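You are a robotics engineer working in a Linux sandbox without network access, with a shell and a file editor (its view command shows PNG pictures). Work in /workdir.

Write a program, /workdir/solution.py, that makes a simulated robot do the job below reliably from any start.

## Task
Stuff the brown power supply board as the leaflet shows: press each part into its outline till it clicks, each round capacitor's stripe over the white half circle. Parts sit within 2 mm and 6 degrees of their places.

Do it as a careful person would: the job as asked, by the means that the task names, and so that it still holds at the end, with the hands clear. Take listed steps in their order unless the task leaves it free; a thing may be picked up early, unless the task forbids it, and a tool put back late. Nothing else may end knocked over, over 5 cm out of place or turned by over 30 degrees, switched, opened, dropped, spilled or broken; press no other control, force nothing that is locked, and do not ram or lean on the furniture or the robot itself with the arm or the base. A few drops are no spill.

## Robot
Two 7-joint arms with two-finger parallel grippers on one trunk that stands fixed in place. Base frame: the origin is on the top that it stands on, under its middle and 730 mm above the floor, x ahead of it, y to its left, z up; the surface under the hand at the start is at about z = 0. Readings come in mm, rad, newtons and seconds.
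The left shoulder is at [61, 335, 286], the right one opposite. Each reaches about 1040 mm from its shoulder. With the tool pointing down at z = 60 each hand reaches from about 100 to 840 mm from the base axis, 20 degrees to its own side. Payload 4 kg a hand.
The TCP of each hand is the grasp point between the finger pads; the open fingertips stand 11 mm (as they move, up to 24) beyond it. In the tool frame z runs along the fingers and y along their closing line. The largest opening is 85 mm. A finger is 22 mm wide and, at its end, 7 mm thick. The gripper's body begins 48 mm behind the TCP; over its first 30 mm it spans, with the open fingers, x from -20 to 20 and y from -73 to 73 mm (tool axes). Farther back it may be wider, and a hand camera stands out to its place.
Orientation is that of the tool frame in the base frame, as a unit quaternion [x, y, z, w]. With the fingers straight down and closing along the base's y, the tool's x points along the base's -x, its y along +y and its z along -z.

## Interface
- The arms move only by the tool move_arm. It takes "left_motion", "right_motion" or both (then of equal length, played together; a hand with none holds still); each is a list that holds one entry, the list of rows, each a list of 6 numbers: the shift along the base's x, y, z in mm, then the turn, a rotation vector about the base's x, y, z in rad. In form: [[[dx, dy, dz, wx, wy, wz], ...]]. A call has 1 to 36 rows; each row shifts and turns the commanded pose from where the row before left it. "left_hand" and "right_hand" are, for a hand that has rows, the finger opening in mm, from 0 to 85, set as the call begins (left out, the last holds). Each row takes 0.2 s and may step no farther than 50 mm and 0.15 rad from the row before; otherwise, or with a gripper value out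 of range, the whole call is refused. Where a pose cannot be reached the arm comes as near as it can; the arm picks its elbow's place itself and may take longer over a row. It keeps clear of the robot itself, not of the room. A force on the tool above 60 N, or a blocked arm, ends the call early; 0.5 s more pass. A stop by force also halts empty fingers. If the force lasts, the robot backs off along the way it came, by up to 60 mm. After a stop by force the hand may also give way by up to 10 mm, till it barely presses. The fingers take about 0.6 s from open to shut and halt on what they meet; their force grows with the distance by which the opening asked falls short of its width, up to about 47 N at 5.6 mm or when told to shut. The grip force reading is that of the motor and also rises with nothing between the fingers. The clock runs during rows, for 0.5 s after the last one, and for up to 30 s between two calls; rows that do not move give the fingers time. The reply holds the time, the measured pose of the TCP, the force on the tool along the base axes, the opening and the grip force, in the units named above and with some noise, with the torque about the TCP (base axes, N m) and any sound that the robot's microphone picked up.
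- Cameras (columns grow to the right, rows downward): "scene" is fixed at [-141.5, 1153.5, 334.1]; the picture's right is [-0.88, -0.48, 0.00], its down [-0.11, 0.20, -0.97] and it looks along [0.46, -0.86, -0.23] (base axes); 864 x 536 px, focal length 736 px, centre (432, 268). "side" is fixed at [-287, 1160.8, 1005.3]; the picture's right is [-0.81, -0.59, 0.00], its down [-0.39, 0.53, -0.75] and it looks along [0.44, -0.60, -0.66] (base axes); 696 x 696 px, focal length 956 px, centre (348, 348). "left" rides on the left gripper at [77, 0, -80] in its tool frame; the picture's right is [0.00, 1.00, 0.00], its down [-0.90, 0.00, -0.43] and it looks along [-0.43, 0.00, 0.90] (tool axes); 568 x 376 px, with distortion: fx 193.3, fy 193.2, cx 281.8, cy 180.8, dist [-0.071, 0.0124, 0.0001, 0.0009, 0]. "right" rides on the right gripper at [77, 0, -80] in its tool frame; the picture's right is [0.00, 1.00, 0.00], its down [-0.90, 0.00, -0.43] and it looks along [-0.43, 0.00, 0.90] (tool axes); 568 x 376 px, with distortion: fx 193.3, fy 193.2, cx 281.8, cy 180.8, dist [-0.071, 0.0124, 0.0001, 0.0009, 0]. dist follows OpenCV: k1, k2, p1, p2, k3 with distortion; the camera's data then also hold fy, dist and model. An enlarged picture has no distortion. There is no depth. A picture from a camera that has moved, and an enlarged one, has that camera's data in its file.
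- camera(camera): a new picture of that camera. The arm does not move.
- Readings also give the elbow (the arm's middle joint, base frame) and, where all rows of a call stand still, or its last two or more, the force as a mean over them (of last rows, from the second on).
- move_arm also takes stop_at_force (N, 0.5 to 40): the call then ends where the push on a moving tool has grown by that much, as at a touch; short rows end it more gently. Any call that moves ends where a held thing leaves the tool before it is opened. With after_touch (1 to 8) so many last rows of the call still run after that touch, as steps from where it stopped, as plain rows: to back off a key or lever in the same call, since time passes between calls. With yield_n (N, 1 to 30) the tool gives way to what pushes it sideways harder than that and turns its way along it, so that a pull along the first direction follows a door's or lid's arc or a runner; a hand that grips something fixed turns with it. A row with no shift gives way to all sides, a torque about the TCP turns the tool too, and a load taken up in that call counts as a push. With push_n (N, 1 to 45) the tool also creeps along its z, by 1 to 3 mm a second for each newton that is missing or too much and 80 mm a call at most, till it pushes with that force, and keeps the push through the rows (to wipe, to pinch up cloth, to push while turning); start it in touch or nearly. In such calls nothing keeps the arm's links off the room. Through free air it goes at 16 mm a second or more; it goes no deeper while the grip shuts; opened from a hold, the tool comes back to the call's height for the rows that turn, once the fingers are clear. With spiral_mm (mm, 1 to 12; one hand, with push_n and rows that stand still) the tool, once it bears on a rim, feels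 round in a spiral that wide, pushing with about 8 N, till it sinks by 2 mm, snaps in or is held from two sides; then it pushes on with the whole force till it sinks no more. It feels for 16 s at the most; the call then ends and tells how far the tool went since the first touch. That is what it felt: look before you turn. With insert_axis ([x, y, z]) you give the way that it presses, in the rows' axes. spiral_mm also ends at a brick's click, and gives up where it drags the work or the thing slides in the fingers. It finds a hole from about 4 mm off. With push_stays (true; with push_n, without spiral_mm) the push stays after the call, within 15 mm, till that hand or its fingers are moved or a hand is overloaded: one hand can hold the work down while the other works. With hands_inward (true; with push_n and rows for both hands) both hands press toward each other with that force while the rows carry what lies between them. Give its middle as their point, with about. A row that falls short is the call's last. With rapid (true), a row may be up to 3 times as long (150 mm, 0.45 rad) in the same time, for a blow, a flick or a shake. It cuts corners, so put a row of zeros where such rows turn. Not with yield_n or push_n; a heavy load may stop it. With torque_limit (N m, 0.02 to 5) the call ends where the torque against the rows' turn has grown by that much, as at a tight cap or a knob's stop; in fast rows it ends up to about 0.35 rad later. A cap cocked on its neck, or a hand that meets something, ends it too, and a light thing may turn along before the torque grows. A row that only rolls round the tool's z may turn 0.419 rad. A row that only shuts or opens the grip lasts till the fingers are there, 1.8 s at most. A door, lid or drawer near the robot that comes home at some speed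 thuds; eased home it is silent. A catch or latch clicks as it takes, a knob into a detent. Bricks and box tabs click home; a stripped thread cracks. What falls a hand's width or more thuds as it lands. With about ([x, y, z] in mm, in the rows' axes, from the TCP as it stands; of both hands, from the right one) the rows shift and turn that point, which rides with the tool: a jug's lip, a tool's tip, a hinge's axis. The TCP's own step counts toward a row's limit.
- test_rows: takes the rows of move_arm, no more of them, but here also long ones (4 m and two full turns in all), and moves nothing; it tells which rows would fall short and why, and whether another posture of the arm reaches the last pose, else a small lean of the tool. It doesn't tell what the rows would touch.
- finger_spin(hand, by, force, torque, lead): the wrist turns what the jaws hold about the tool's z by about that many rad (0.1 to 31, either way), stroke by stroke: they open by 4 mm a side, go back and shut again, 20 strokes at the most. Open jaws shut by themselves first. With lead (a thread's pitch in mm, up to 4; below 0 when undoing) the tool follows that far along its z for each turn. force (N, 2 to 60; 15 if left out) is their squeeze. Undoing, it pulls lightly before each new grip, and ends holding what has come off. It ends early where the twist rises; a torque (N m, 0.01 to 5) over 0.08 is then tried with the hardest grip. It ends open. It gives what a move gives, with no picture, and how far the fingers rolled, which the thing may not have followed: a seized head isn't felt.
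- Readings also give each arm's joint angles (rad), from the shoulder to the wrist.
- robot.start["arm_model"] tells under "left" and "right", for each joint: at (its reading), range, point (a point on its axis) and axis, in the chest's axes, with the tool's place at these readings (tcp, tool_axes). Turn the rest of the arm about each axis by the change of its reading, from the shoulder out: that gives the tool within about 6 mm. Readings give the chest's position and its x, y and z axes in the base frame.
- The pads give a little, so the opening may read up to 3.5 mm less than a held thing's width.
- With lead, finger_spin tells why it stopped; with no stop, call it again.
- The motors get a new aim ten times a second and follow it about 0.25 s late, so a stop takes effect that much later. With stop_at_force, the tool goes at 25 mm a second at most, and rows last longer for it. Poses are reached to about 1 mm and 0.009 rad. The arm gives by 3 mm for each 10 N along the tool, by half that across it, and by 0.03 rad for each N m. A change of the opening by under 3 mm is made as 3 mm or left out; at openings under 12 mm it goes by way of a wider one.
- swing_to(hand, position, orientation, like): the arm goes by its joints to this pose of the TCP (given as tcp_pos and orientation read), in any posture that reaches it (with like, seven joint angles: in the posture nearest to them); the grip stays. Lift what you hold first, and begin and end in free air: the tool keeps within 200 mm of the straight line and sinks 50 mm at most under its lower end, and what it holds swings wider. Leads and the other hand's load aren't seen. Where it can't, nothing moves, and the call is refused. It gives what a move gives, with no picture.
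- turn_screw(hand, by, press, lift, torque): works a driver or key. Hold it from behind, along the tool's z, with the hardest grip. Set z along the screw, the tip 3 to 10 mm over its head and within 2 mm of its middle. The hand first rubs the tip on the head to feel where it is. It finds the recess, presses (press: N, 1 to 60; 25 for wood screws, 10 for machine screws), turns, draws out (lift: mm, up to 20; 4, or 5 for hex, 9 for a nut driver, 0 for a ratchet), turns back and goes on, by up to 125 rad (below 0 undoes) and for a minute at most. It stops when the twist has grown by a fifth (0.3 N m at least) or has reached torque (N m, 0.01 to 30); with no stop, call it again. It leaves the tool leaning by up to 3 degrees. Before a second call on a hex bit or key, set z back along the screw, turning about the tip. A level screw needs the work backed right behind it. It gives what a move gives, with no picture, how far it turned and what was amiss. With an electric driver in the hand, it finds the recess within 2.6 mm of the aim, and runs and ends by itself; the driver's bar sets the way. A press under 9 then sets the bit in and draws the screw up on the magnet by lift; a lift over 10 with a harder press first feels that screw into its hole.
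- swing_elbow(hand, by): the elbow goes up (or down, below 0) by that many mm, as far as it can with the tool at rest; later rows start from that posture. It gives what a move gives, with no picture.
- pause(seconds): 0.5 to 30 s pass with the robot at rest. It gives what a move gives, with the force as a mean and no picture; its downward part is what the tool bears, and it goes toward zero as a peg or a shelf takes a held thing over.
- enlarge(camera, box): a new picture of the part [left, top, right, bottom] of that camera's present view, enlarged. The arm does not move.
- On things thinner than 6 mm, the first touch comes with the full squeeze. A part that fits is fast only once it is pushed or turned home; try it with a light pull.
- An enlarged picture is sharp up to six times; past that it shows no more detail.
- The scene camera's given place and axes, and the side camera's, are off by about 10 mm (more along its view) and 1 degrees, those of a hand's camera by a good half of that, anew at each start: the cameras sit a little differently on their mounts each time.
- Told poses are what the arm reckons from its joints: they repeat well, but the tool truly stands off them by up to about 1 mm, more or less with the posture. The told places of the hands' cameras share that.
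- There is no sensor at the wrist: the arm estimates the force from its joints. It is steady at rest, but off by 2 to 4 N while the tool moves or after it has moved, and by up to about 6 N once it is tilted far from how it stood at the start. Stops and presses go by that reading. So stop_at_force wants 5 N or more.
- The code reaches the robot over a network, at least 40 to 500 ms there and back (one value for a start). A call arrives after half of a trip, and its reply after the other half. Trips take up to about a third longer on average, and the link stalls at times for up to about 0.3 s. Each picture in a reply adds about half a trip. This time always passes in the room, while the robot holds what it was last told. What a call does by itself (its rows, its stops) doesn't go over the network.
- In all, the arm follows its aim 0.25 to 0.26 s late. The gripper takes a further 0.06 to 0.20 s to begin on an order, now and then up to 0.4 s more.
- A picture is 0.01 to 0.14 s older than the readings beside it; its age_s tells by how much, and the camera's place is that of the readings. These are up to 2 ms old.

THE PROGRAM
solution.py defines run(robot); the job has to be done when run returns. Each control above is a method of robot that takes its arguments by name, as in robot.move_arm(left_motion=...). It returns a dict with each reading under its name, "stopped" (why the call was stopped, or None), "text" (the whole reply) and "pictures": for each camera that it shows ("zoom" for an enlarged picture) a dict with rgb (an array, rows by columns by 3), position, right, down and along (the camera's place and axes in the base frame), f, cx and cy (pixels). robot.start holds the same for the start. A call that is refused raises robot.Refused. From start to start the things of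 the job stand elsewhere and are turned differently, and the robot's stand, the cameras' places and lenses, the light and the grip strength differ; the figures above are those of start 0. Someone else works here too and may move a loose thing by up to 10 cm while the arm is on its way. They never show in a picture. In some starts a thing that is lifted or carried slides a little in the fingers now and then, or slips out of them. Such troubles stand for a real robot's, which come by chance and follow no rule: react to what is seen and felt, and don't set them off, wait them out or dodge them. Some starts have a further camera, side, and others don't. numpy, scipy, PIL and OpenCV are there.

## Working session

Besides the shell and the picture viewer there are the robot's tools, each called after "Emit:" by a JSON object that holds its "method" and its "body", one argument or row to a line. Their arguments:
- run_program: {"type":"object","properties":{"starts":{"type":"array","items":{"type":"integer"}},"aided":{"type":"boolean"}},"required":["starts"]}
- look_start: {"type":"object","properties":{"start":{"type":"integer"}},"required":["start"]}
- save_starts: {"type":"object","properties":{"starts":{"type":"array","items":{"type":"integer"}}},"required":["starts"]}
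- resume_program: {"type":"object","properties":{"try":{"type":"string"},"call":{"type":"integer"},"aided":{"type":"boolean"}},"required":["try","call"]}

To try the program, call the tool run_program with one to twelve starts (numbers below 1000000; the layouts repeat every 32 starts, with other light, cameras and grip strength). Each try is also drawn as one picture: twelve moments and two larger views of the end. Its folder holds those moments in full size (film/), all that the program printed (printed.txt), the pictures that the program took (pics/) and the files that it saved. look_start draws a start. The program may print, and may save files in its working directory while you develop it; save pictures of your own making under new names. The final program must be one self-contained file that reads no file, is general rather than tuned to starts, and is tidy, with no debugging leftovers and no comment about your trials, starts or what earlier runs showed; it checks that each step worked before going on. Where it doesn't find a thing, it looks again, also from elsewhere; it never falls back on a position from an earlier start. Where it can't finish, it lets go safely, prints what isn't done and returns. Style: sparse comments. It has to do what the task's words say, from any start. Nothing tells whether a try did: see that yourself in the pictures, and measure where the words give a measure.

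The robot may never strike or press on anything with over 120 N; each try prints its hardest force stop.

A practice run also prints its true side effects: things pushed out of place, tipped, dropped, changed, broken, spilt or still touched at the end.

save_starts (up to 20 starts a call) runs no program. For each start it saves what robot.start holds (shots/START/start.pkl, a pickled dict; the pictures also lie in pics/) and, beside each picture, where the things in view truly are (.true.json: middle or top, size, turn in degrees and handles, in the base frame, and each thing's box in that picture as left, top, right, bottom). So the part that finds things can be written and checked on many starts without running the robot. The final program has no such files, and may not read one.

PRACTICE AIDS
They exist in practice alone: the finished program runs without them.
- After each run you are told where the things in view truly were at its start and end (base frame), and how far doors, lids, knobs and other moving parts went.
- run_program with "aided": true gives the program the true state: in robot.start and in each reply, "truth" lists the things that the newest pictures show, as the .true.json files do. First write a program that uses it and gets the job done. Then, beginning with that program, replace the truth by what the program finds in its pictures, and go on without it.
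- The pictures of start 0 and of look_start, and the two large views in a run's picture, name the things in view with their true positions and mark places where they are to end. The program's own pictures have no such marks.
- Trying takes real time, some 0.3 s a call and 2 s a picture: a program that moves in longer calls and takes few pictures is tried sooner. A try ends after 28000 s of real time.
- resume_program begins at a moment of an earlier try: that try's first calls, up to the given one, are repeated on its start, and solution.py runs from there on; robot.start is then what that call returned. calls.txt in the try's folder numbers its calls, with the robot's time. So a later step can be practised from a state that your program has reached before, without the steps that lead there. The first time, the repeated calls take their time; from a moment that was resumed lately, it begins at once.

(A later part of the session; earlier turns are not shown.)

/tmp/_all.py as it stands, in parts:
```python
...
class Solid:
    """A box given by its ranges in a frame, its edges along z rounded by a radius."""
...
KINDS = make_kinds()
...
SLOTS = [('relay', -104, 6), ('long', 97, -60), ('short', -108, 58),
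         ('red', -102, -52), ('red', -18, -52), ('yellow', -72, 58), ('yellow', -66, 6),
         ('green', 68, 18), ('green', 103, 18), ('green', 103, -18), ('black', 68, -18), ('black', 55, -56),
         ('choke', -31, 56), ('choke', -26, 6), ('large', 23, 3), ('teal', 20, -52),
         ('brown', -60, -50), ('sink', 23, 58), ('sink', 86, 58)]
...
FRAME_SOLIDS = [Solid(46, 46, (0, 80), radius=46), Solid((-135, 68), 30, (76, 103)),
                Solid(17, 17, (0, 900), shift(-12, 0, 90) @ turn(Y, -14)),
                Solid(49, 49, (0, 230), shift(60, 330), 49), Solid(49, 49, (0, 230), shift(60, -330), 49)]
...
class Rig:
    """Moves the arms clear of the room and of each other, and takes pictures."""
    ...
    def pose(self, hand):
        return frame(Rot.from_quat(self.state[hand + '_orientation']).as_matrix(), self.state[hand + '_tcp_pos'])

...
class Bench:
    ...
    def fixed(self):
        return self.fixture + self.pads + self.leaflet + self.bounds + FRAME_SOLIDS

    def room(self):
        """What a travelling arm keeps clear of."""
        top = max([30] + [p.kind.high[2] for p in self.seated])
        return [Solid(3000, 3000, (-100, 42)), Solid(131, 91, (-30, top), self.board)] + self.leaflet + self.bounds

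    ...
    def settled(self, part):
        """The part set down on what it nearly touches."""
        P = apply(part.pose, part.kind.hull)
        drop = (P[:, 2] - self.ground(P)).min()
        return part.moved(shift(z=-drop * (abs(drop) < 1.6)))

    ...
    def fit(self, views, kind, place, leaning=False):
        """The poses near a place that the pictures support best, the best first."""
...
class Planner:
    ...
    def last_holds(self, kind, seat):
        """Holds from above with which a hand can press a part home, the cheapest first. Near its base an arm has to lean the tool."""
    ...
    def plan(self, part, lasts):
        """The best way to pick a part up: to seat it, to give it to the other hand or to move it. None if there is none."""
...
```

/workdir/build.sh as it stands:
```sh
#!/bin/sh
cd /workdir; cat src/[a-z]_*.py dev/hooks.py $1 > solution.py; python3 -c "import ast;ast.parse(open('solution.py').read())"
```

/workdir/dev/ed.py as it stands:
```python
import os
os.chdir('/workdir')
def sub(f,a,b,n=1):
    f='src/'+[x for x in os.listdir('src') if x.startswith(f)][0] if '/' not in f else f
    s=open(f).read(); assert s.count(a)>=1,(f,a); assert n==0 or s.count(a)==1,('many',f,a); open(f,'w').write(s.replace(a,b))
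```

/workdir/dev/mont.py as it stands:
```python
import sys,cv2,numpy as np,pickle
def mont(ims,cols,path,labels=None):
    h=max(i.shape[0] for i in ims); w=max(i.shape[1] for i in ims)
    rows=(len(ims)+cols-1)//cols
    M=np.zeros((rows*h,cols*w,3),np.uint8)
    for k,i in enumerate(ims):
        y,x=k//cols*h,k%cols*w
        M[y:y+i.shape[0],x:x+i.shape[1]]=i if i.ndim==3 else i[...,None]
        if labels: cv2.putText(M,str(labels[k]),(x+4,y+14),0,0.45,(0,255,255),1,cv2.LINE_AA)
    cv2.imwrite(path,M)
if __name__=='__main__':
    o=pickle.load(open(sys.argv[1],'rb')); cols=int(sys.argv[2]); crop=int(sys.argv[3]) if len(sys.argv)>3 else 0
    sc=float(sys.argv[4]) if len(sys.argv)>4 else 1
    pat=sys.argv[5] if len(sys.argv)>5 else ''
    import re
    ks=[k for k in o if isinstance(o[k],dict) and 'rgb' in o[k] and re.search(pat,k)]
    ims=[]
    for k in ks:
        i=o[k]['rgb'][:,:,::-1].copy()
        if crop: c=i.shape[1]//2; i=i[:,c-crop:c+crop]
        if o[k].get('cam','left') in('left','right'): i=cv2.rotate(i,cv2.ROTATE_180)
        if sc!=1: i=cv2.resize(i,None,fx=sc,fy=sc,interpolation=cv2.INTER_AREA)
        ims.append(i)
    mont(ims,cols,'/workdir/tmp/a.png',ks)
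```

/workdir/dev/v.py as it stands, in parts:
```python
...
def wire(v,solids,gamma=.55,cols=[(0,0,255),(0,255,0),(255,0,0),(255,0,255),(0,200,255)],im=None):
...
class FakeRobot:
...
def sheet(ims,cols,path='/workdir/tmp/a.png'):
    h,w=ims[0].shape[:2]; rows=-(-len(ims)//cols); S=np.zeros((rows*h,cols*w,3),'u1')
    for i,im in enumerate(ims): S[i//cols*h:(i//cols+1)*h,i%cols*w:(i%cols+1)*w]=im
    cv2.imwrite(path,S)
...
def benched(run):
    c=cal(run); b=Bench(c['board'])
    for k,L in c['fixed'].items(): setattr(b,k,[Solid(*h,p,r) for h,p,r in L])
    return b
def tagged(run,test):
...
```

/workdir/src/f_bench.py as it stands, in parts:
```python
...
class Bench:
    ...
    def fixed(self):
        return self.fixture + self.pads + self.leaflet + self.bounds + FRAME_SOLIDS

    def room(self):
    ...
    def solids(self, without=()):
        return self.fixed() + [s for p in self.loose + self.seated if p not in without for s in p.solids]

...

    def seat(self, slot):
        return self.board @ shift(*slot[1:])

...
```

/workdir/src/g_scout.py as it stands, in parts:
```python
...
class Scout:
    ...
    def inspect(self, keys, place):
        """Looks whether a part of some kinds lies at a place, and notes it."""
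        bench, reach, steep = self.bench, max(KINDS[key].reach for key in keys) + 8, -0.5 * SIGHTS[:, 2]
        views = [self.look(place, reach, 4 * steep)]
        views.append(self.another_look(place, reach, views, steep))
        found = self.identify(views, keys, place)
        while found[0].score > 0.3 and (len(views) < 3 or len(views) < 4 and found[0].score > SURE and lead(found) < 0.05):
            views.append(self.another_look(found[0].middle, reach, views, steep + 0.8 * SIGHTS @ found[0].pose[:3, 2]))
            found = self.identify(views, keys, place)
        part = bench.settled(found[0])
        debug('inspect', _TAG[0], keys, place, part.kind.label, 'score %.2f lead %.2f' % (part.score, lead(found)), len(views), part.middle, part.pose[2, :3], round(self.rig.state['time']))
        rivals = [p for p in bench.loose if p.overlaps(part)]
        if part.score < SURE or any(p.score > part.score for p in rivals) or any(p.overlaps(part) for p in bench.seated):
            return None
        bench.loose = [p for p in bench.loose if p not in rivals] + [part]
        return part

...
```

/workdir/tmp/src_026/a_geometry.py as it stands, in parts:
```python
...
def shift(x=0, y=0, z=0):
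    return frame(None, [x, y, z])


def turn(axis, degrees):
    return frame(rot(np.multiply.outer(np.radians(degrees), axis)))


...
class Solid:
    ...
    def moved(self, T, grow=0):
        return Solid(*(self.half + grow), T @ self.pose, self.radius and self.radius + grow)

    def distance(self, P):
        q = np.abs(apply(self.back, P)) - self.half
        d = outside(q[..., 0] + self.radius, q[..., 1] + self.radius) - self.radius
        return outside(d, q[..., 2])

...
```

```bash
cd /workdir && cat src/d_rig.py src/b_view.py
```

```text
# The robot

MOUNT = aimed([-0.4305, 0, 0.9026], [-0.9026, 0, -0.4305], [77, 0, -80])
HAND_BALLS = np.array([(0, 0, 6, 24), (0, 22, -28, 28), (0, -22, -28, 28), (0, 42, -70, 33), (0, -42, -70, 33),
                       (0, 0, -115, 44), (81, 0, -98, 28), (-45, 0, -100, 27), (58, 24, -154, 32),
                       (58, -24, -154, 32)], float)
ARM_RADII = np.r_[np.full(7, 56), np.full(6, 48), np.full(4, 45)]
FRAME_SOLIDS = [Solid(46, 46, (0, 80), radius=46), Solid((-135, 68), 30, (76, 103)),
                Solid(17, 17, (0, 900), shift(-12, 0, 90) @ turn(Y, -14)),
                Solid(49, 49, (0, 230), shift(60, 330), 49), Solid(49, 49, (0, 230), shift(60, -330), 49)]
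KEEP_OFF = FRAME_SOLIDS + [FRAME_SOLIDS[2].moved(np.eye(4), 26)]
SWIVELS = np.array([0, 0.35, -0.35, 0.75, -0.75])


def fingertip(opening):
    return np.sqrt(57.5 ** 2 - (37 - (85.4 - opening) / 2) ** 2) - 33


def finger_solids(opening):
    tip, h = fingertip(opening), opening / 2
    return [Solid(x, (side * (h + near), side * (h + far)), (tip - top, tip - end))
            for x, near, far, top, end in [(11, 0, 7, 38, 0), (8, 7, 13.5, 40, 6), (14, 0, 33, 55, 38)]
            for side in (1, -1)]


def hand_solids(opening):
    return finger_solids(opening) + [
        Solid(19, opening / 2 + 41 - 0.1 * opening, (-55, fingertip(opening) - 55)),
        Solid(20, 62 + 0.14 * opening, (-100, -55)), Solid(39, 39, (-260, -100), radius=39),
        Solid((62, 100), 17, (-116, -81)), Solid((36, 72), 10, (-126, -103)),
        Solid((-57, -33), 18, (-121, -81)), Solid((35, 81), 46, (-169, -139))]


class Rig:
    """Moves the arms clear of the room and of each other, and takes pictures."""

    def __init__(self, robot):
        self.robot, self.state, self.heard = robot, robot.start, ''
        self.chain = {h: Chain(robot.start['arm_model'][h], robot.start['chest position']) for h in HANDS}
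        self.mount = {h: MOUNT for h in HANDS}
        self.lens = {h: robot.start['pictures'][h] for h in HANDS}
        self.white = {h: np.ones(3) for h in HANDS}
        self.room, self.load, self.focus = [], {h: None for h in HANDS}, np.array([350, 200, 0])
        self.rest = {h: self.chain[h].sign * [side * 0.75, 0.1, 0, 2.0, 0, 1.04, 0] for h, side in zip(HANDS, (1, -0.3))}

    def pose(self, hand):
        return frame(Rot.from_quat(self.state[hand + '_orientation']).as_matrix(), self.state[hand + '_tcp_pos'])

    def joints(self, hand):
        return np.array(self.state[hand + '_joint angles'])

    def force(self, hand):
        return np.array(self.state[hand + '_contact_force'])

    def opening(self, hand):
        return self.state[hand + '_grip_width']

    def call(self, name, **arguments):
        self.state = getattr(self.robot, name)(**arguments)
        trace(name, arguments, self.state)
        self.heard += ''.join(line for line in self.state['text'].lower().splitlines() if 'heard' in line)
        for hand in HANDS:
            if self.load[hand]:
                self.focus = self.pose(hand)[:3, 3]
            if self.opening(hand) < 4:
                self.load[hand] = None
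        return self.state['stopped']

    def holding(self, hand):
        """The part in a hand, in the tool's frame."""
        if self.load[hand] is None:
            raise Trouble('a part slipped out')
        return self.load[hand]

    def rows(self, hand, rows, opening=None, **options):
        if opening is not None:
            options[hand + '_hand'] = float(np.clip(opening, 0, 85))
        return self.call('move_arm', **{hand + '_motion': [np.asarray(rows, float).tolist()]}, **options)

    def step(self, hand, by, pace=40, rest=1, **options):
        by = np.r_[by, np.zeros(6 - len(by))]
        count = int(min(36 - rest, max(1, np.ceil(norm(by[:3]) / pace), np.ceil(norm(by[3:]) / 0.12))))
        return self.rows(hand, [by / count] * count + [np.zeros(6)] * rest, **options)

    def line(self, hand, goal, pace=40, rest=1, **options):
        now = self.pose(hand)
        by = np.r_[goal[:3, 3] - now[:3, 3], rotvec(goal[:3, :3] @ now[:3, :3].T)]
        return self.step(hand, by, pace, rest, **options)

    def fingers(self, hand, opening, rest=4):
        return self.rows(hand, np.zeros((rest, 6)), opening)

    def balls(self, hand, Q):
        T, P, _ = self.chain[hand].forward(Q)
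        links = [P[:, a, None] + np.linspace(0, 1, n, endpoint=last)[:, None] * (P[:, b] - P[:, a])[:, None]
                 for a, b, n, last in [(1, 3, 7, False), (3, 5, 6, False), (5, 6, 4, True)]]
        load = self.load[hand]
        balls = np.vstack([HAND_BALLS, HAND_BALLS[0] if load is None else np.r_[load.middle, load.kind.reach]])
        return np.concatenate(links + [apply(T, balls[:, :3])], 1), np.r_[ARM_RADII, balls[:, 3]]

    def solids(self, hand):
        P = self.chain[hand].forward(self.joints(hand))[1][0]
        links = [Solid(r, r, (-r, norm(P[b] - P[a]) + r), aimed(P[b] - P[a], X + 0.3 * Y, P[a])) for a, b, r in [(1, 3, 52), (3, 5, 46)]]
        return links + [s.moved(self.pose(hand)) for s in hand_solids(self.opening(hand))]

    def gaps(self, hand, Q, other=None, at_work=False):
        """How far each posture keeps from the room, the robot and the other arm, by default in its rest."""
        P, r = self.balls(hand, Q)
        arm, bulk = np.s_[2:len(ARM_RADII) if at_work else None], np.r_[13:len(ARM_RADII), len(ARM_RADII) + 3:len(r) - 1]
        gap = np.minimum((clearance(self.room + KEEP_OFF, P[:, arm], 120) - r[arm]).min(1),
                         (clearance(FRAME_SOLIDS, P[:, bulk], 120) - r[bulk]).min(1))
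        gap = np.minimum(gap, (norm(P[:, :5, None] - P[:, None, 13:], axis=3) - r[:5, None] - r[13:]).min((1, 2)))
        beside, radii = self.balls(OTHER[hand], self.rest[OTHER[hand]] if other is None else other)
        return np.minimum(gap, (norm(P[:, :, None] - beside[0], axis=3) - r[:, None] - radii).min((1, 2)) - 10)

    def postures(self, hand, goals, margin=12, other=None, travel=1.0):
        """The best posture for each goal, and its cost, which is infinite where there is none."""
        chain, goals = self.chain[hand], np.reshape(goals, (-1, 4, 4))
        Q = chain.guesses(goals, SWIVELS)
        cost = 2.5 * np.abs(SWIVELS).repeat(2) + np.tile([0, 2.5], len(SWIVELS))
        cost = cost + travel * np.abs(Q - self.joints(hand)).max(2)
        edge = np.minimum(Q - chain.low, chain.high - Q)
        cost = cost + 6 * np.maximum(0.35 - edge, 0).sum(2) + 4 * np.maximum(0.3 - np.abs(Q[..., 5]), 0)
        i, j = np.nonzero(edge.min(2) > 0.03)
        fine = np.zeros(cost.shape, bool)
        if len(i):
            Q[i, j], ok = chain.solve(goals[i], Q[i, j], rounds=7)
            fine[i, j] = ok & (self.gaps(hand, Q[i, j], other) > margin)
        cost[~fine] = np.inf
        return Q[np.arange(len(Q)), cost.argmin(1)], cost.min(1)

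    def follow(self, hand, q, goal):
        """The postures on a straight line of the tool from a posture to a goal, or None if it can't follow it."""
        chain = self.chain[hand]
        begin = chain.forward(q)[0][0]
        far, angle = apart(begin, goal)
        path = [q]
        for T in between(begin, goal, np.linspace(0, 1, int(max(far / 30, angle / 10)) + 2)[1:]):
            q, ok = chain.solve(T, path[-1], margin=0.04, rounds=8)
            if not ok[0]:
                return None
            path.append(q[0])

    def route(self, hand, goal, margin=22):
        chain, start, other = self.chain[hand], self.joints(hand), self.joints(OTHER[hand])
        ends = np.array([start, goal])
        slack = np.minimum(self.gaps(hand, ends, other) - 4, margin)

        def free(a, b):
            Q = np.linspace(a, b, int(np.abs(a - b).max() / 0.05) + 3)
            away = np.abs(Q[:, None] - ends).max(2)
            return (self.gaps(hand, Q, other) > np.minimum((slack + 40 * away).min(1), margin)).all()

        if free(start, goal):
            return [goal]
        seeds = np.repeat([start, goal, ends.mean(0)], 4, 0)
        raised = chain.forward(seeds)[0]
        raised[:, :3, 3] += np.tile([(0, 0, 50), (0, 0, 130), (-60, 0, 220), (60, 0, 220)], (3, 1))
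        nodes = np.vstack([ends, chain.solve(raised, seeds)[0]])
        for spread in (0, 0.3, 0.6):
            more = nodes[RANDOM.integers(len(nodes), size=int(spread * 80))]
            more = np.clip(more + RANDOM.normal(0, spread, more.shape), chain.low + 0.1, chain.high - 0.1)
            nodes = np.vstack([nodes, more])
            nodes = nodes[(np.arange(len(nodes)) < 2) | (self.gaps(hand, nodes, other) > slack.min())]
            length, checked = norm(nodes[:, None] - nodes, axis=2) + 0.5, set()
            for _ in range(120):
                total, before = dijkstra(length, indices=0, return_predecessors=True)
                if np.isinf(total[1]):
                    break
                way = [1]
                while way[0]:
                    way.insert(0, before[way[0]])
                for edge in zip(way, way[1:]):
                    if edge not in checked and not free(*nodes[list(edge)]):
                        length[edge] = 0
                        break
                    checked.add(edge)
                else:
                    return list(nodes[way[1:]])
        return None

    def swing(self, hand, goal, depth=0):
        chain, start = self.chain[hand], self.joints(hand)
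        path = chain.forward(np.linspace(start, goal, 15))[0]
        P = path[:, :3, 3]
        wide = P[[0, -1], 2].min() - P[:, 2].min() > 25 or norm(P - np.linspace(P[0], P[-1], 15), axis=1).max() > 130
        if not wide or depth > 2:
            try:
                return self.call('swing_to', hand=hand, position=P[-1].tolist(), like=goal.tolist(),
                                 orientation=Rot.from_matrix(path[-1, :3, :3]).as_quat().tolist())
            except self.robot.Refused as refusal:
                debug('refused', hand, start, goal, refusal)
                if depth > 1:
                    return next(filter(None, (self.line(hand, T, rest=0) for T in path[2::4])), None)
        return self.swing(hand, (start + goal) / 2, depth + 1) or self.swing(hand, goal, depth + 1)

    def park(self, hand):
        """Sends an arm to its rest, and first the other one if that is in its way."""
        for h in [hand] if self.route(hand, self.rest[hand]) else [OTHER[hand], hand]:
            self.travel(h, self.rest[h], shove=False)

    def travel(self, hand, q, shove=True):
        """Goes to a posture through free air. The other arm makes room if it is empty."""
        goal, other = self.chain[hand].forward(q)[0][0], OTHER[hand]
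        if np.abs(q - self.joints(hand)).max() < 0.02:
            return
        shove, Q = shove and self.load[other] is None, np.linspace(self.joints(hand), q, 12)[2:]
        blocked = shove and (self.gaps(hand, Q, self.joints(other)) < np.minimum(self.gaps(hand, Q), 45) - 1).any()
        way = None if blocked else self.route(hand, q)
        if way is None and shove:
            self.park(other)
            way = self.route(hand, q)
        if way is None:
            debug('noway', hand, self.joints(hand).tolist(), q.round(3).tolist(), self.joints(other).tolist(), [self.load[h] is not None for h in HANDS])
            raise Trouble(f'the {hand} arm finds no free way')
        for posture in way:
            stopped = self.swing(hand, posture)
            if stopped:
                raise Trouble(f'the {hand} arm was stopped: {stopped}')
        far, angle = apart(self.pose(hand), goal)
        if far > 8 or angle > 3:
            raise Trouble(f'the {hand} arm fell short')

    def reach(self, hand, goals, extra=0):
        """Goes to the cheapest of some poses, and tells which."""
        Q, cost = self.postures(hand, goals)
        cost = cost + extra
        best = np.argmin(cost)
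        if np.isinf(cost[best]):
            raise Trouble(f'the {hand} arm does not reach there')
        self.travel(hand, Q[best])
        return best

    def viewpoints(self, hand, target, sights, distance, rolls=range(0, 360, 30)):
        """Tool poses from which the hand's camera looks at a point along given lines of sight."""
        sights = unit(np.reshape(sights, (-1, 3)))
        cameras = aimed(sights, X + 0.3 * Y, target - distance * sights)
        return (cameras[:, None] @ turn(Z, np.array(rolls)) @ turn(X, -14) @ inv(self.mount[hand])).reshape(-1, 4, 4)

    def picture(self, hand, box=None):
        reply = self.robot.camera(camera=hand) if box is None else self.robot.enlarge(camera=hand, box=box)
        data = reply['pictures'][hand if box is None else 'zoom']
        axes = Rot.from_matrix(np.stack([data['right'], data['down'], data['along']], 1)).as_matrix()
        tool = frame(axes @ MOUNT[:3, :3].T, self.pose(hand)[:3, 3])
        view = View(data['rgb'], data['f'], (data['cx'], data['cy']), tool @ self.mount[hand], data.get('dist'))
        view.hand, view.tool, view.white = hand, tool, self.white[hand]
        view.solids = self.solids(hand) + self.solids(OTHER[hand]) + FRAME_SOLIDS
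        record(view, reply)
        return view

    def close_ups(self, hand, P, zoom=6):
        """Enlarged pictures that together cover some points."""
        lens = self.lens[hand]
        wide = View(lens['rgb'], lens['f'], (lens['cx'], lens['cy']), self.pose(hand) @ self.mount[hand], lens.get('dist'))
        size = np.array(wide.rgb.shape[1::-1])
        pixels, half = np.clip(wide.pixels(P), 0, size), size / zoom / 2
        spans = []
        for low, high, h, limit in zip(pixels.min(0), pixels.max(0), half, size):
            count = int(np.ceil((high - low - 0.15 * h) / (1.85 * h)))
            middles = np.linspace(low + h, high - h, count) if count > 1 else [(low + high) / 2]
            spans.append(np.clip(middles, h, limit - h))
        return [self.picture(hand, [int(round(v)) for v in (*(m - half), *(m + half))]) for m in grid(*spans)]

    def glance(self, hand, place, reach):
        far = norm(place - apply(self.pose(hand), self.mount[hand][:3, 3]))
        return self.close_ups(hand, place[None], zoom=min(6, 0.85 * far / (reach + 10)))[0]


# Pictures

class View:
    """A picture with the lens and the pose of its camera; slack is how far that may be off."""
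    slack = 0.5

    def __init__(self, rgb, f, centre, pose, distortion=None):
        self.rgb, self.f, self.centre, self.pose = rgb, f, np.array(centre), pose
        self.k = (0, 0) if distortion is None else distortion[:2]

    def pixels(self, P):
        P = apply(inv(self.pose), P)
        xy = P[..., :2] / np.maximum(P[..., 2:], 1e-3)
        if self.k[0]:
            r2 = np.minimum((xy ** 2).sum(-1, keepdims=True), 6)
            xy = xy * (1 + self.k[0] * r2 + self.k[1] * r2 ** 2)
        return xy * self.f + self.centre

    def flat(self, plane, xs, ys):
        """The picture as it lies on a plane, rows along the plane's x, and which of it was seen."""
        uv = self.pixels(apply(plane, grid(xs, ys, [0]))).reshape(len(xs), len(ys), 2).astype('f4')
        seen = ((uv > 1) & (uv < np.array(self.rgb.shape[1::-1]) - 2)).all(2)
        return cv2.remap(self.rgb, uv, None, cv2.INTER_CUBIC), seen
```

```bash
cd /workdir && export OMP_NUM_THREADS=1 OPENBLAS_NUM_THREADS=1 && cat > /tmp/t.py <<'E'
exec(open('/workdir/dev/v.py').read())
b=benched('027_start9')
G=tagged('027_start9',lambda d:d['tag'].startswith('clue 1 green 2.17') or d['tag']=='survey' and d['f']<300)
vs=G['clue 1 green 2.17 249.3 -262.0 11.0']
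P=np.array([249.3,-262,11])
f=b.fit(vs,KINDS['green'],P); print('with',f[0].score,f[0].middle)
keep_=b.bounds; b.bounds=b.bounds[:1]+b.bounds[2:]
f=b.fit(vs,KINDS['green'],P); print('without',f[0].score,f[0].middle)
W=G['survey']
ims=[wire(v,[Solid((580,900),(-120,500),(0,170),b.plane)]) for v in W[:4]]
sheet(ims,2)
E
python3 /tmp/t.py
```

```text
with -0.1384905246321979 [ 250.98 -271.06    8.61]
without 0.864147705461392 [ 251.23 -271.11    8.2 ]
```

View /workdir/tmp/a.png

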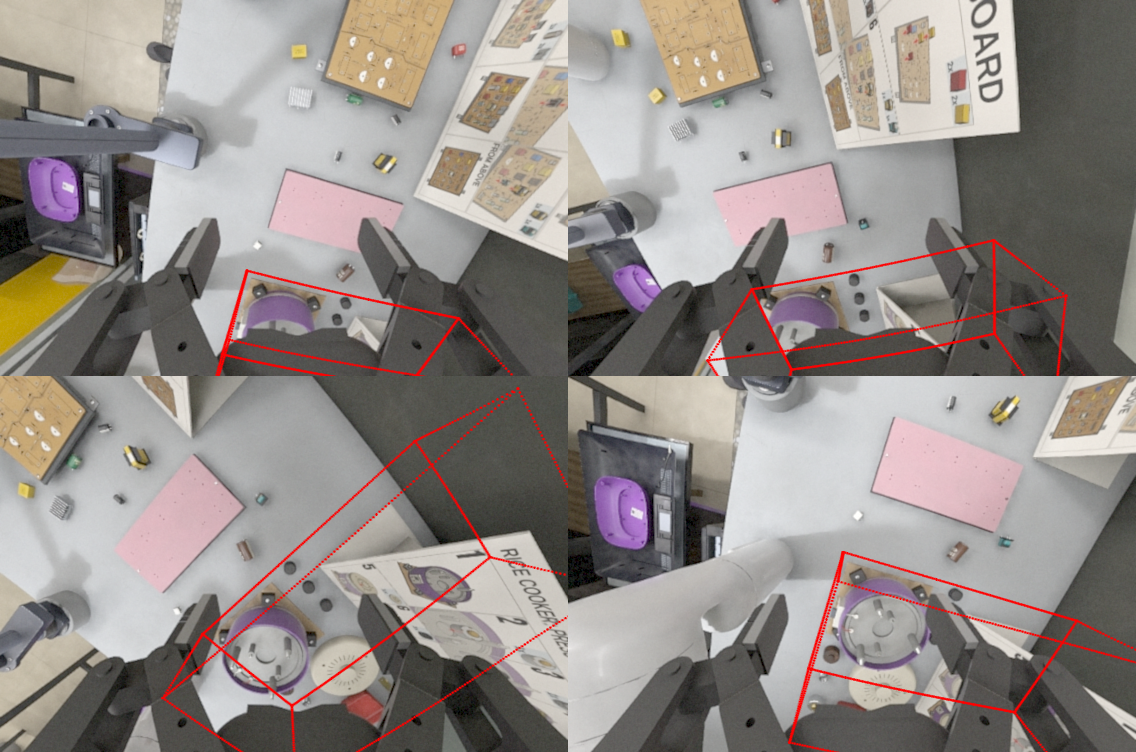

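```bash
cd /workdir && export OMP_NUM_THREADS=1 OPENBLAS_NUM_THREADS=1 && cat > /tmp/e.py <<'E'
exec(open('/workdir/dev/ed.py').read())
sub('f_','''        return self.fixture + self.pads + self.leaflet + self.bounds + FRAME_SOLIDS
''','''        return self.fixture + self.pads + self.leaflet + FRAME_SOLIDS
''')
sub('f_','''        return self.fixed() + [s for p in self.loose''','''        return self.fixed() + self.bounds + [s for p in self.loose''')
sub('f_','''    def seat(self, slot):''','''    def note(self, part, instead=()):
        """Notes a loose part. Where it lies at the edge of the next station, that edge is taken to be beyond it."""
        self.loose = [p for p in self.loose if p not in instead] + [part]
        beyond = max(part.kind.reach + 15 - self.bounds[1].distance(part.middle), 0)
        self.bounds[1] = self.bounds[1].moved(shift(*beyond * self.plane[:3, 0]))

    def seat(self, slot):''')
sub('g_','''        bench.loose = [p for p in bench.loose if p not in rivals] + [part]
''','''        bench.note(part, rivals)
        self.rig.room = bench.room()
''')
E
python3 /tmp/e.py; cat > /tmp/t.py <<'E'
exec(open('/workdir/dev/v.py').read())
trace=lambda *a:0
b=benched('027_start9')
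G=tagged('027_start9',lambda d:d['tag'].startswith('clue 1 green 2.17'))
vs=G['clue 1 green 2.17 249.3 -262.0 11.0']
P=np.array([249.3,-262,11])
f=b.fit(vs,KINDS['green'],P); print('with',f[0].score,f[0].middle)
part=b.settled(f[0])
rig=Rig(FakeRobot(9))
for dy in (25,10,0,-10):
  for yaw in (0,45,90,135):
    b=benched('027_start9')
    p=part.moved(shift(*part.middle+[0,dy,0])@turn(Z,yaw)@shift(*-part.middle))
    b.note(p); rig.room=b.room(); pl=Planner(rig,b)
    slot=[s for s in SLOTS if s[0]=='green'][0]
    lasts=pl.last_holds(KINDS['green'],b.seat(slot))
    t=time.time(); h=pl.plan(p,lasts)
    print(dy,yaw,round(b.bounds[1].distance(p.middle),1),None if h is None else (h.hand,h.aim,round(h.cost,1),(p.pose@h.pose)[:3,2]),round(time.time()-t,1))
E
python3 /tmp/t.py; sed -n 1,208p src/a_geometry.py
```

```text
with 0.8084762434232754 [ 250.94 -271.07    8.63]
25 0 32.6 ('left', 'give', np.float64(2.0), array([ 0.03, -0.26, -0.97])) 1.2
25 45 32.6 ('left', 'give', np.float64(3.2), array([ 0.39, -0.31, -0.87])) 1.5
25 90 32.6 ('left', 'move', np.float64(7.0), array([ 0.06, -0.5 , -0.87])) 1.4
25 135 32.6 ('left', 'give', np.float64(4.0), array([-0.13, -0.53, -0.84])) 2.3
10 0 32.6 ('left', 'give', np.float64(2.0), array([ 0.03, -0.26, -0.97])) 1.2
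10 45 32.6 ('left', 'give', np.float64(3.2), array([ 0.39, -0.31, -0.87])) 1.5
10 90 32.6 ('left', 'move', np.float64(7.0), array([ 0.06, -0.5 , -0.87])) 1.3
10 135 32.6 ('left', 'give', np.float64(4.0), array([-0.13, -0.53, -0.84])) 2.4
0 0 32.6 ('left', 'give', np.float64(2.0), array([ 0.03, -0.26, -0.97])) 1.1
0 45 32.6 ('left', 'give', np.float64(3.2), array([ 0.39, -0.31, -0.87])) 1.5
0 90 32.6 ('left', 'move', np.float64(7.0), array([ 0.06, -0.5 , -0.87])) 1.3
0 135 32.6 ('left', 'give', np.float64(4.0), array([-0.13, -0.53, -0.84])) 2.6
-10 0 30.0 ('left', 'give', np.float64(2.0), array([ 0.03, -0.26, -0.97])) 1.1
-10 45 30.0 ('left', 'give', np.float64(4.7), array([ 0.39, -0.31, -0.87])) 1.4
-10 90 30.0 ('left', 'move', np.float64(7.1), array([ 0.06, -0.5 , -0.87])) 1.3
-10 135 30.0 ('left', 'give', np.float64(4.5), array([-0.13, -0.53, -0.84])) 2.6
"""Stuffs the brown power supply board. Lengths are in mm, poses are 4 x 4 matrices."""
from contextlib import suppress

import cv2
import numpy as np
from scipy.optimize import least_squares
from scipy.sparse.csgraph import dijkstra
from scipy.spatial import ConvexHull
from scipy.spatial.transform import Rotation as Rot

X, Y, Z = np.eye(3)
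HANDS = ('left', 'right')
OTHER = {'left': 'right', 'right': 'left'}
RANDOM = np.random.default_rng(1)
norm = np.linalg.norm


class Trouble(Exception):
    """A step did not work."""


class Hopeless(Exception):
    """The job cannot go on."""


def rot(v):
    return Rot.from_rotvec(v).as_matrix()


def rotvec(R):
    return Rot.from_matrix(R).as_rotvec()


def frame(R=None, p=(0, 0, 0)):
    R, p = np.eye(3) if R is None else np.asarray(R), np.asarray(p)
    T = np.zeros(np.broadcast_shapes(R.shape[:-2], p.shape[:-1]) + (4, 4))
    T[..., :3, :3], T[..., :3, 3], T[..., 3, 3] = R, p, 1
    return T


def shift(x=0, y=0, z=0):
    return frame(None, [x, y, z])


def turn(axis, degrees):
    return frame(rot(np.multiply.outer(np.radians(degrees), axis)))


def inv(T):
    R = np.swapaxes(T[..., :3, :3], -1, -2)
    return frame(R, -(R @ T[..., :3, 3:])[..., 0])


def apply(T, P):
    at = T[:3, 3] if T.ndim == 2 else T[..., None, :3, 3]
    return np.asarray(P) @ np.swapaxes(T[..., :3, :3], -1, -2) + at


def unit(v):
    v = np.asarray(v, float)
    return v / np.maximum(norm(v, axis=-1, keepdims=True), 1e-12)


def aimed(z, y, p=(0, 0, 0)):
    z = unit(z)
    x = unit(np.cross(y, z))
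    return frame(np.stack([x, np.cross(z, x), z], -1), p)


def nudged(T, v, about=(0, 0, 0)):
    """T shifted by v[:3] and turned by the rotation vector v[3:] about one of its own points."""
    v = np.asarray(v)
    R = rot(v[..., 3:]) @ T[..., :3, :3]
    return frame(R, T[..., :3, 3] + v[..., :3] + (T[..., :3, :3] - R) @ np.asarray(about, float))


def apart(A, B):
    """Distance and angle in degrees between two poses."""
    return norm(A[:3, 3] - B[:3, 3]), np.degrees(norm(rotvec(A[:3, :3] @ B[:3, :3].T)))


def twist_between(A, B):
    """The turn about the upright in degrees that leads from one pose to another."""
    return np.degrees(rotvec(B[:3, :3] @ A[:3, :3].T)[2])


def between(A, B, share):
    step = np.r_[B[:3, 3] - A[:3, 3], rotvec(B[:3, :3] @ A[:3, :3].T)]
    return nudged(A, np.multiply.outer(share, step))


def grid(*axes):
    return np.stack(np.meshgrid(*axes, indexing='ij'), -1).reshape(-1, len(axes))


class Solid:
    """A box given by its ranges in a frame, its edges along z rounded by a radius."""

    def __init__(self, x, y, z, pose=np.eye(4), radius=0):
        ranges = np.array([(-r, r) if np.isscalar(r) else sorted(r) for r in (x, y, z)], float)
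        self.half, self.radius = np.ptp(ranges, axis=1) / 2, radius
        self.pose = pose @ shift(*ranges.mean(1))
        self.back = inv(self.pose)

    def moved(self, T, grow=0):
        return Solid(*(self.half + grow), T @ self.pose, self.radius and self.radius + grow)

    def distance(self, P):
        q = np.abs(apply(self.back, P)) - self.half
        d = outside(q[..., 0] + self.radius, q[..., 1] + self.radius) - self.radius
        return outside(d, q[..., 2])

    def points(self, step):
        P = grid(*[np.linspace(-h, h, int(np.ceil(2 * h / step)) + 1) for h in self.half])
        P = P[(np.abs(P) > self.half - 1e-6).any(1)]
        over = np.maximum(np.abs(P[:, :2]) - self.half[:2] + self.radius, 0)
        P[:, :2] -= np.sign(P[:, :2]) * unit(over) * np.maximum(norm(over, axis=1, keepdims=True) - self.radius, 0)
        return apply(self.pose, P)

    def entry(self, eye, rays):
        """Where rays of about unit length enter the box; infinite if they miss it or the eye is right at it."""
        start, near, far = apply(self.back, eye), -np.inf, np.inf
        for i, half in enumerate(self.half):
            rate = rays @ self.back[i, :3] + 1e-9
            middle, span = -start[..., i] / rate, half / np.abs(rate)
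            near, far = np.maximum(near, middle - span), np.minimum(far, middle + span)
        return np.where((near < far) & (near > 25), near, np.inf)


def outside(a, b):
    return np.hypot(np.maximum(a, 0), np.maximum(b, 0)) + np.minimum(np.maximum(a, b), 0)


def clearance(solids, P, most=60):
    flat = P.reshape(-1, 3)
    low, high, gap = flat.min(0, initial=1e4), flat.max(0, initial=-1e4), np.full(len(flat), float(most))
    for solid in solids:
        if solid.distance((low + high) / 2) < norm(high - low) / 2 + most:
            gap = np.minimum(gap, solid.distance(flat))
    return gap.reshape(P.shape[:-1])


class Chain:
    """The kinematics of one arm."""

    def __init__(self, model, chest):
        self.at = np.array(model['at'])
        self.low, self.high = np.array(model['range']).T
        self.point = np.array(model['point']) + chest
        self.axis = unit(model['axis'])
        axes = Rot.from_matrix(np.array(model['tool_axes']).T).as_matrix()
        self.tcp = frame(axes, np.array(model['tcp']) + chest)
        self.skew = [np.cross(np.eye(3), a) for a in self.axis]
        self.straight, P, A = (a[0] for a in self.forward(np.zeros(7)))
        self.sign, self.shoulder = np.sign(A.sum(1)), np.r_[P[0, :2], P[1, 2]]
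        self.links = np.diff([P[1, 2], P[3, 2], P[5, 2], self.straight[2, 3]])

    def forward(self, Q):
        Q = np.atleast_2d(Q) - self.at
        R, t = np.tile(np.eye(3), (len(Q), 1, 1)), np.zeros((len(Q), 3))
        sin, cos = np.sin(Q)[..., None, None], np.cos(Q)[..., None, None]
        points, axes = [], []
        for j, K in enumerate(self.skew):
            points.append(R @ self.point[j] + t)
            axes.append(R @ self.axis[j])
            R = R @ (np.eye(3) + sin[:, j] * K + (1 - cos[:, j]) * (K @ K))
            t = points[-1] - R @ self.point[j]
        return frame(R, t) @ self.tcp, np.stack(points, 1), np.stack(axes, 1)

    def solve(self, goals, seeds, margin=0.08, rounds=30):
        goals = np.reshape(goals, (-1, 4, 4))
        low, high = self.low + margin, self.high - margin
        Q = np.clip(np.broadcast_to(seeds, (len(goals), 7)), low, high)
        for _ in range(rounds):
            T, P, A = self.forward(Q)
            angle = rotvec(goals[:, :3, :3] @ T[:, :3, :3].transpose(0, 2, 1))
            error = np.hstack([(goals[:, :3, 3] - T[:, :3, 3]) / 300, angle])
            if np.abs(error).max() < 1e-4:
                break
            J = np.concatenate([np.cross(A, T[:, None, :3, 3] - P) / 300, A], 2)
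            for _ in range(2):
                step = (J @ np.linalg.solve(J.transpose(0, 2, 1) @ J + 2e-3 * np.eye(6), error[..., None]))[..., 0]
                J = J * ~(((Q <= low) & (step < 0)) | ((Q >= high) & (step > 0)))[..., None]
            Q = np.clip(Q + step / np.maximum(1, 2 * np.abs(step).max(1, keepdims=True)), low, high)
        return Q, np.abs(error).max(1) < 2e-3

    def guesses(self, goals, swivels):
        """Rough postures for each goal, for each swivel of the elbow and both ways of bending the wrist."""
        upper, fore, hand = self.links
        reach = goals[:, :3, 3] - hand * goals[:, :3, 2] - self.shoulder
        bend = np.arccos(np.clip(((reach ** 2).sum(1) - upper ** 2 - fore ** 2) / (2 * upper * fore), -1, 1))
        lean = np.arctan2(np.hypot(*reach.T[:2]), reach[:, 2]) - np.arctan2(fore * np.sin(bend), upper + fore * np.cos(bend))
        heading = np.arctan2(reach[:, 1], reach[:, 0])
        found = []
        for swivel in swivels:
            R = rot(unit(reach) * swivel) @ rot(np.outer(heading, Z)) @ rot(np.outer(lean, Y))
            one, two = euler(R)
            first = np.where(np.abs(one[:, 2:]) < np.pi / 2, one, two)
            R = (R @ rot(np.outer(bend, Y))).transpose(0, 2, 1) @ goals[:, :3, :3] @ self.straight[:3, :3].T
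            found += [np.c_[first, bend, last] * self.sign for last in euler(R)]
        return np.stack(found, 1)


def euler(R):
    """Both sets of z, y, z angles of rotations."""
    a = np.stack([np.arctan2(R[:, 1, 2], R[:, 0, 2]), np.arccos(np.clip(R[:, 2, 2], -1, 1)),
                  np.arctan2(R[:, 2, 1], -R[:, 2, 0])], 1)
    return a, (a * [1, -1, 1] + [2 * np.pi, np.pi, 2 * np.pi]) % (2 * np.pi) - np.pi
```

```bash
cd /workdir && export OMP_NUM_THREADS=1 OPENBLAS_NUM_THREADS=1 && ./build.sh && grep -c "drop" solution.py; timeout 550 python3 dev/mock.py 4 2>&1 | tail -8; cat dev/lg.sh; df -h /workdir | tail -1; du -sh runs
```

```text
2
== ('choke', -26, 6) 919 choke [315.47 400.33  15.79] right move cost 4.8 w 25.0 gap 4.5 [1. 0. 0.] down [-0.01  0.26 -0.97]
== ('choke', -26, 6) 945 choke [380.    20.    15.75] right seat cost 0.7 w 18.0 gap 4.5 [0. 1. 0.] down [ 0.  0. -1.]
== ('large', 23, 3) 981 large [ 594.24 -117.36   19.15] right seat cost 0.7 w 29.0 gap 4.5 [ 0. -1.  0.] down [-0.01  0.   -1.  ]
== ('teal', 20, -52) 1021 teal [113.2  -43.93   9.42] left give cost 2.2 w 18.0 gap 4.5 [1. 0. 0.] down [-0.26 -0.02 -0.97]
== ('brown', -60, -50) 1088 brown [374.85 112.49  12.55] left give cost 3.3 w 24.9 gap 1.3 [-0.17  0.99  0.  ] down [-0.12  0.23 -0.97]
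== ('sink', 23, 58) 1158 sink [337.81 564.95  11.84] left give cost 2.4 w 40.0 gap 2.5 [-1.  0.  0.] down [ 0.02 -0.43 -0.9 ]
== ('sink', 86, 58) 1231 sink [115.39  42.15   7.51] right give cost 2.0 w 40.0 gap 4.5 [1. 0. 0.] down [-0.21 -0.45 -0.87]
done 4 time 1294 cpu 50
#!/bin/sh
# shows the story of a run from its first trouble on
sed -n '/^lacking/,$p' /workdir/runs/$1/log.txt | grep -E "${2:-revisit|TROUBLE|HOPE|==|drag|clue|END}" | sed -E 's/\[[^]]*\] down.*//; s/ +/ /g; s/^inspect (clue [0-9]+ [a-z]+ [0-9.]+|revisit).*\] ([a-z]+ score)/\1 \2/; s/stopped: stopped.*left the tool.*/SLIP/' | cut -c1-150
/dev/vda        252G   15G   67G  19% /
13G	runs
```

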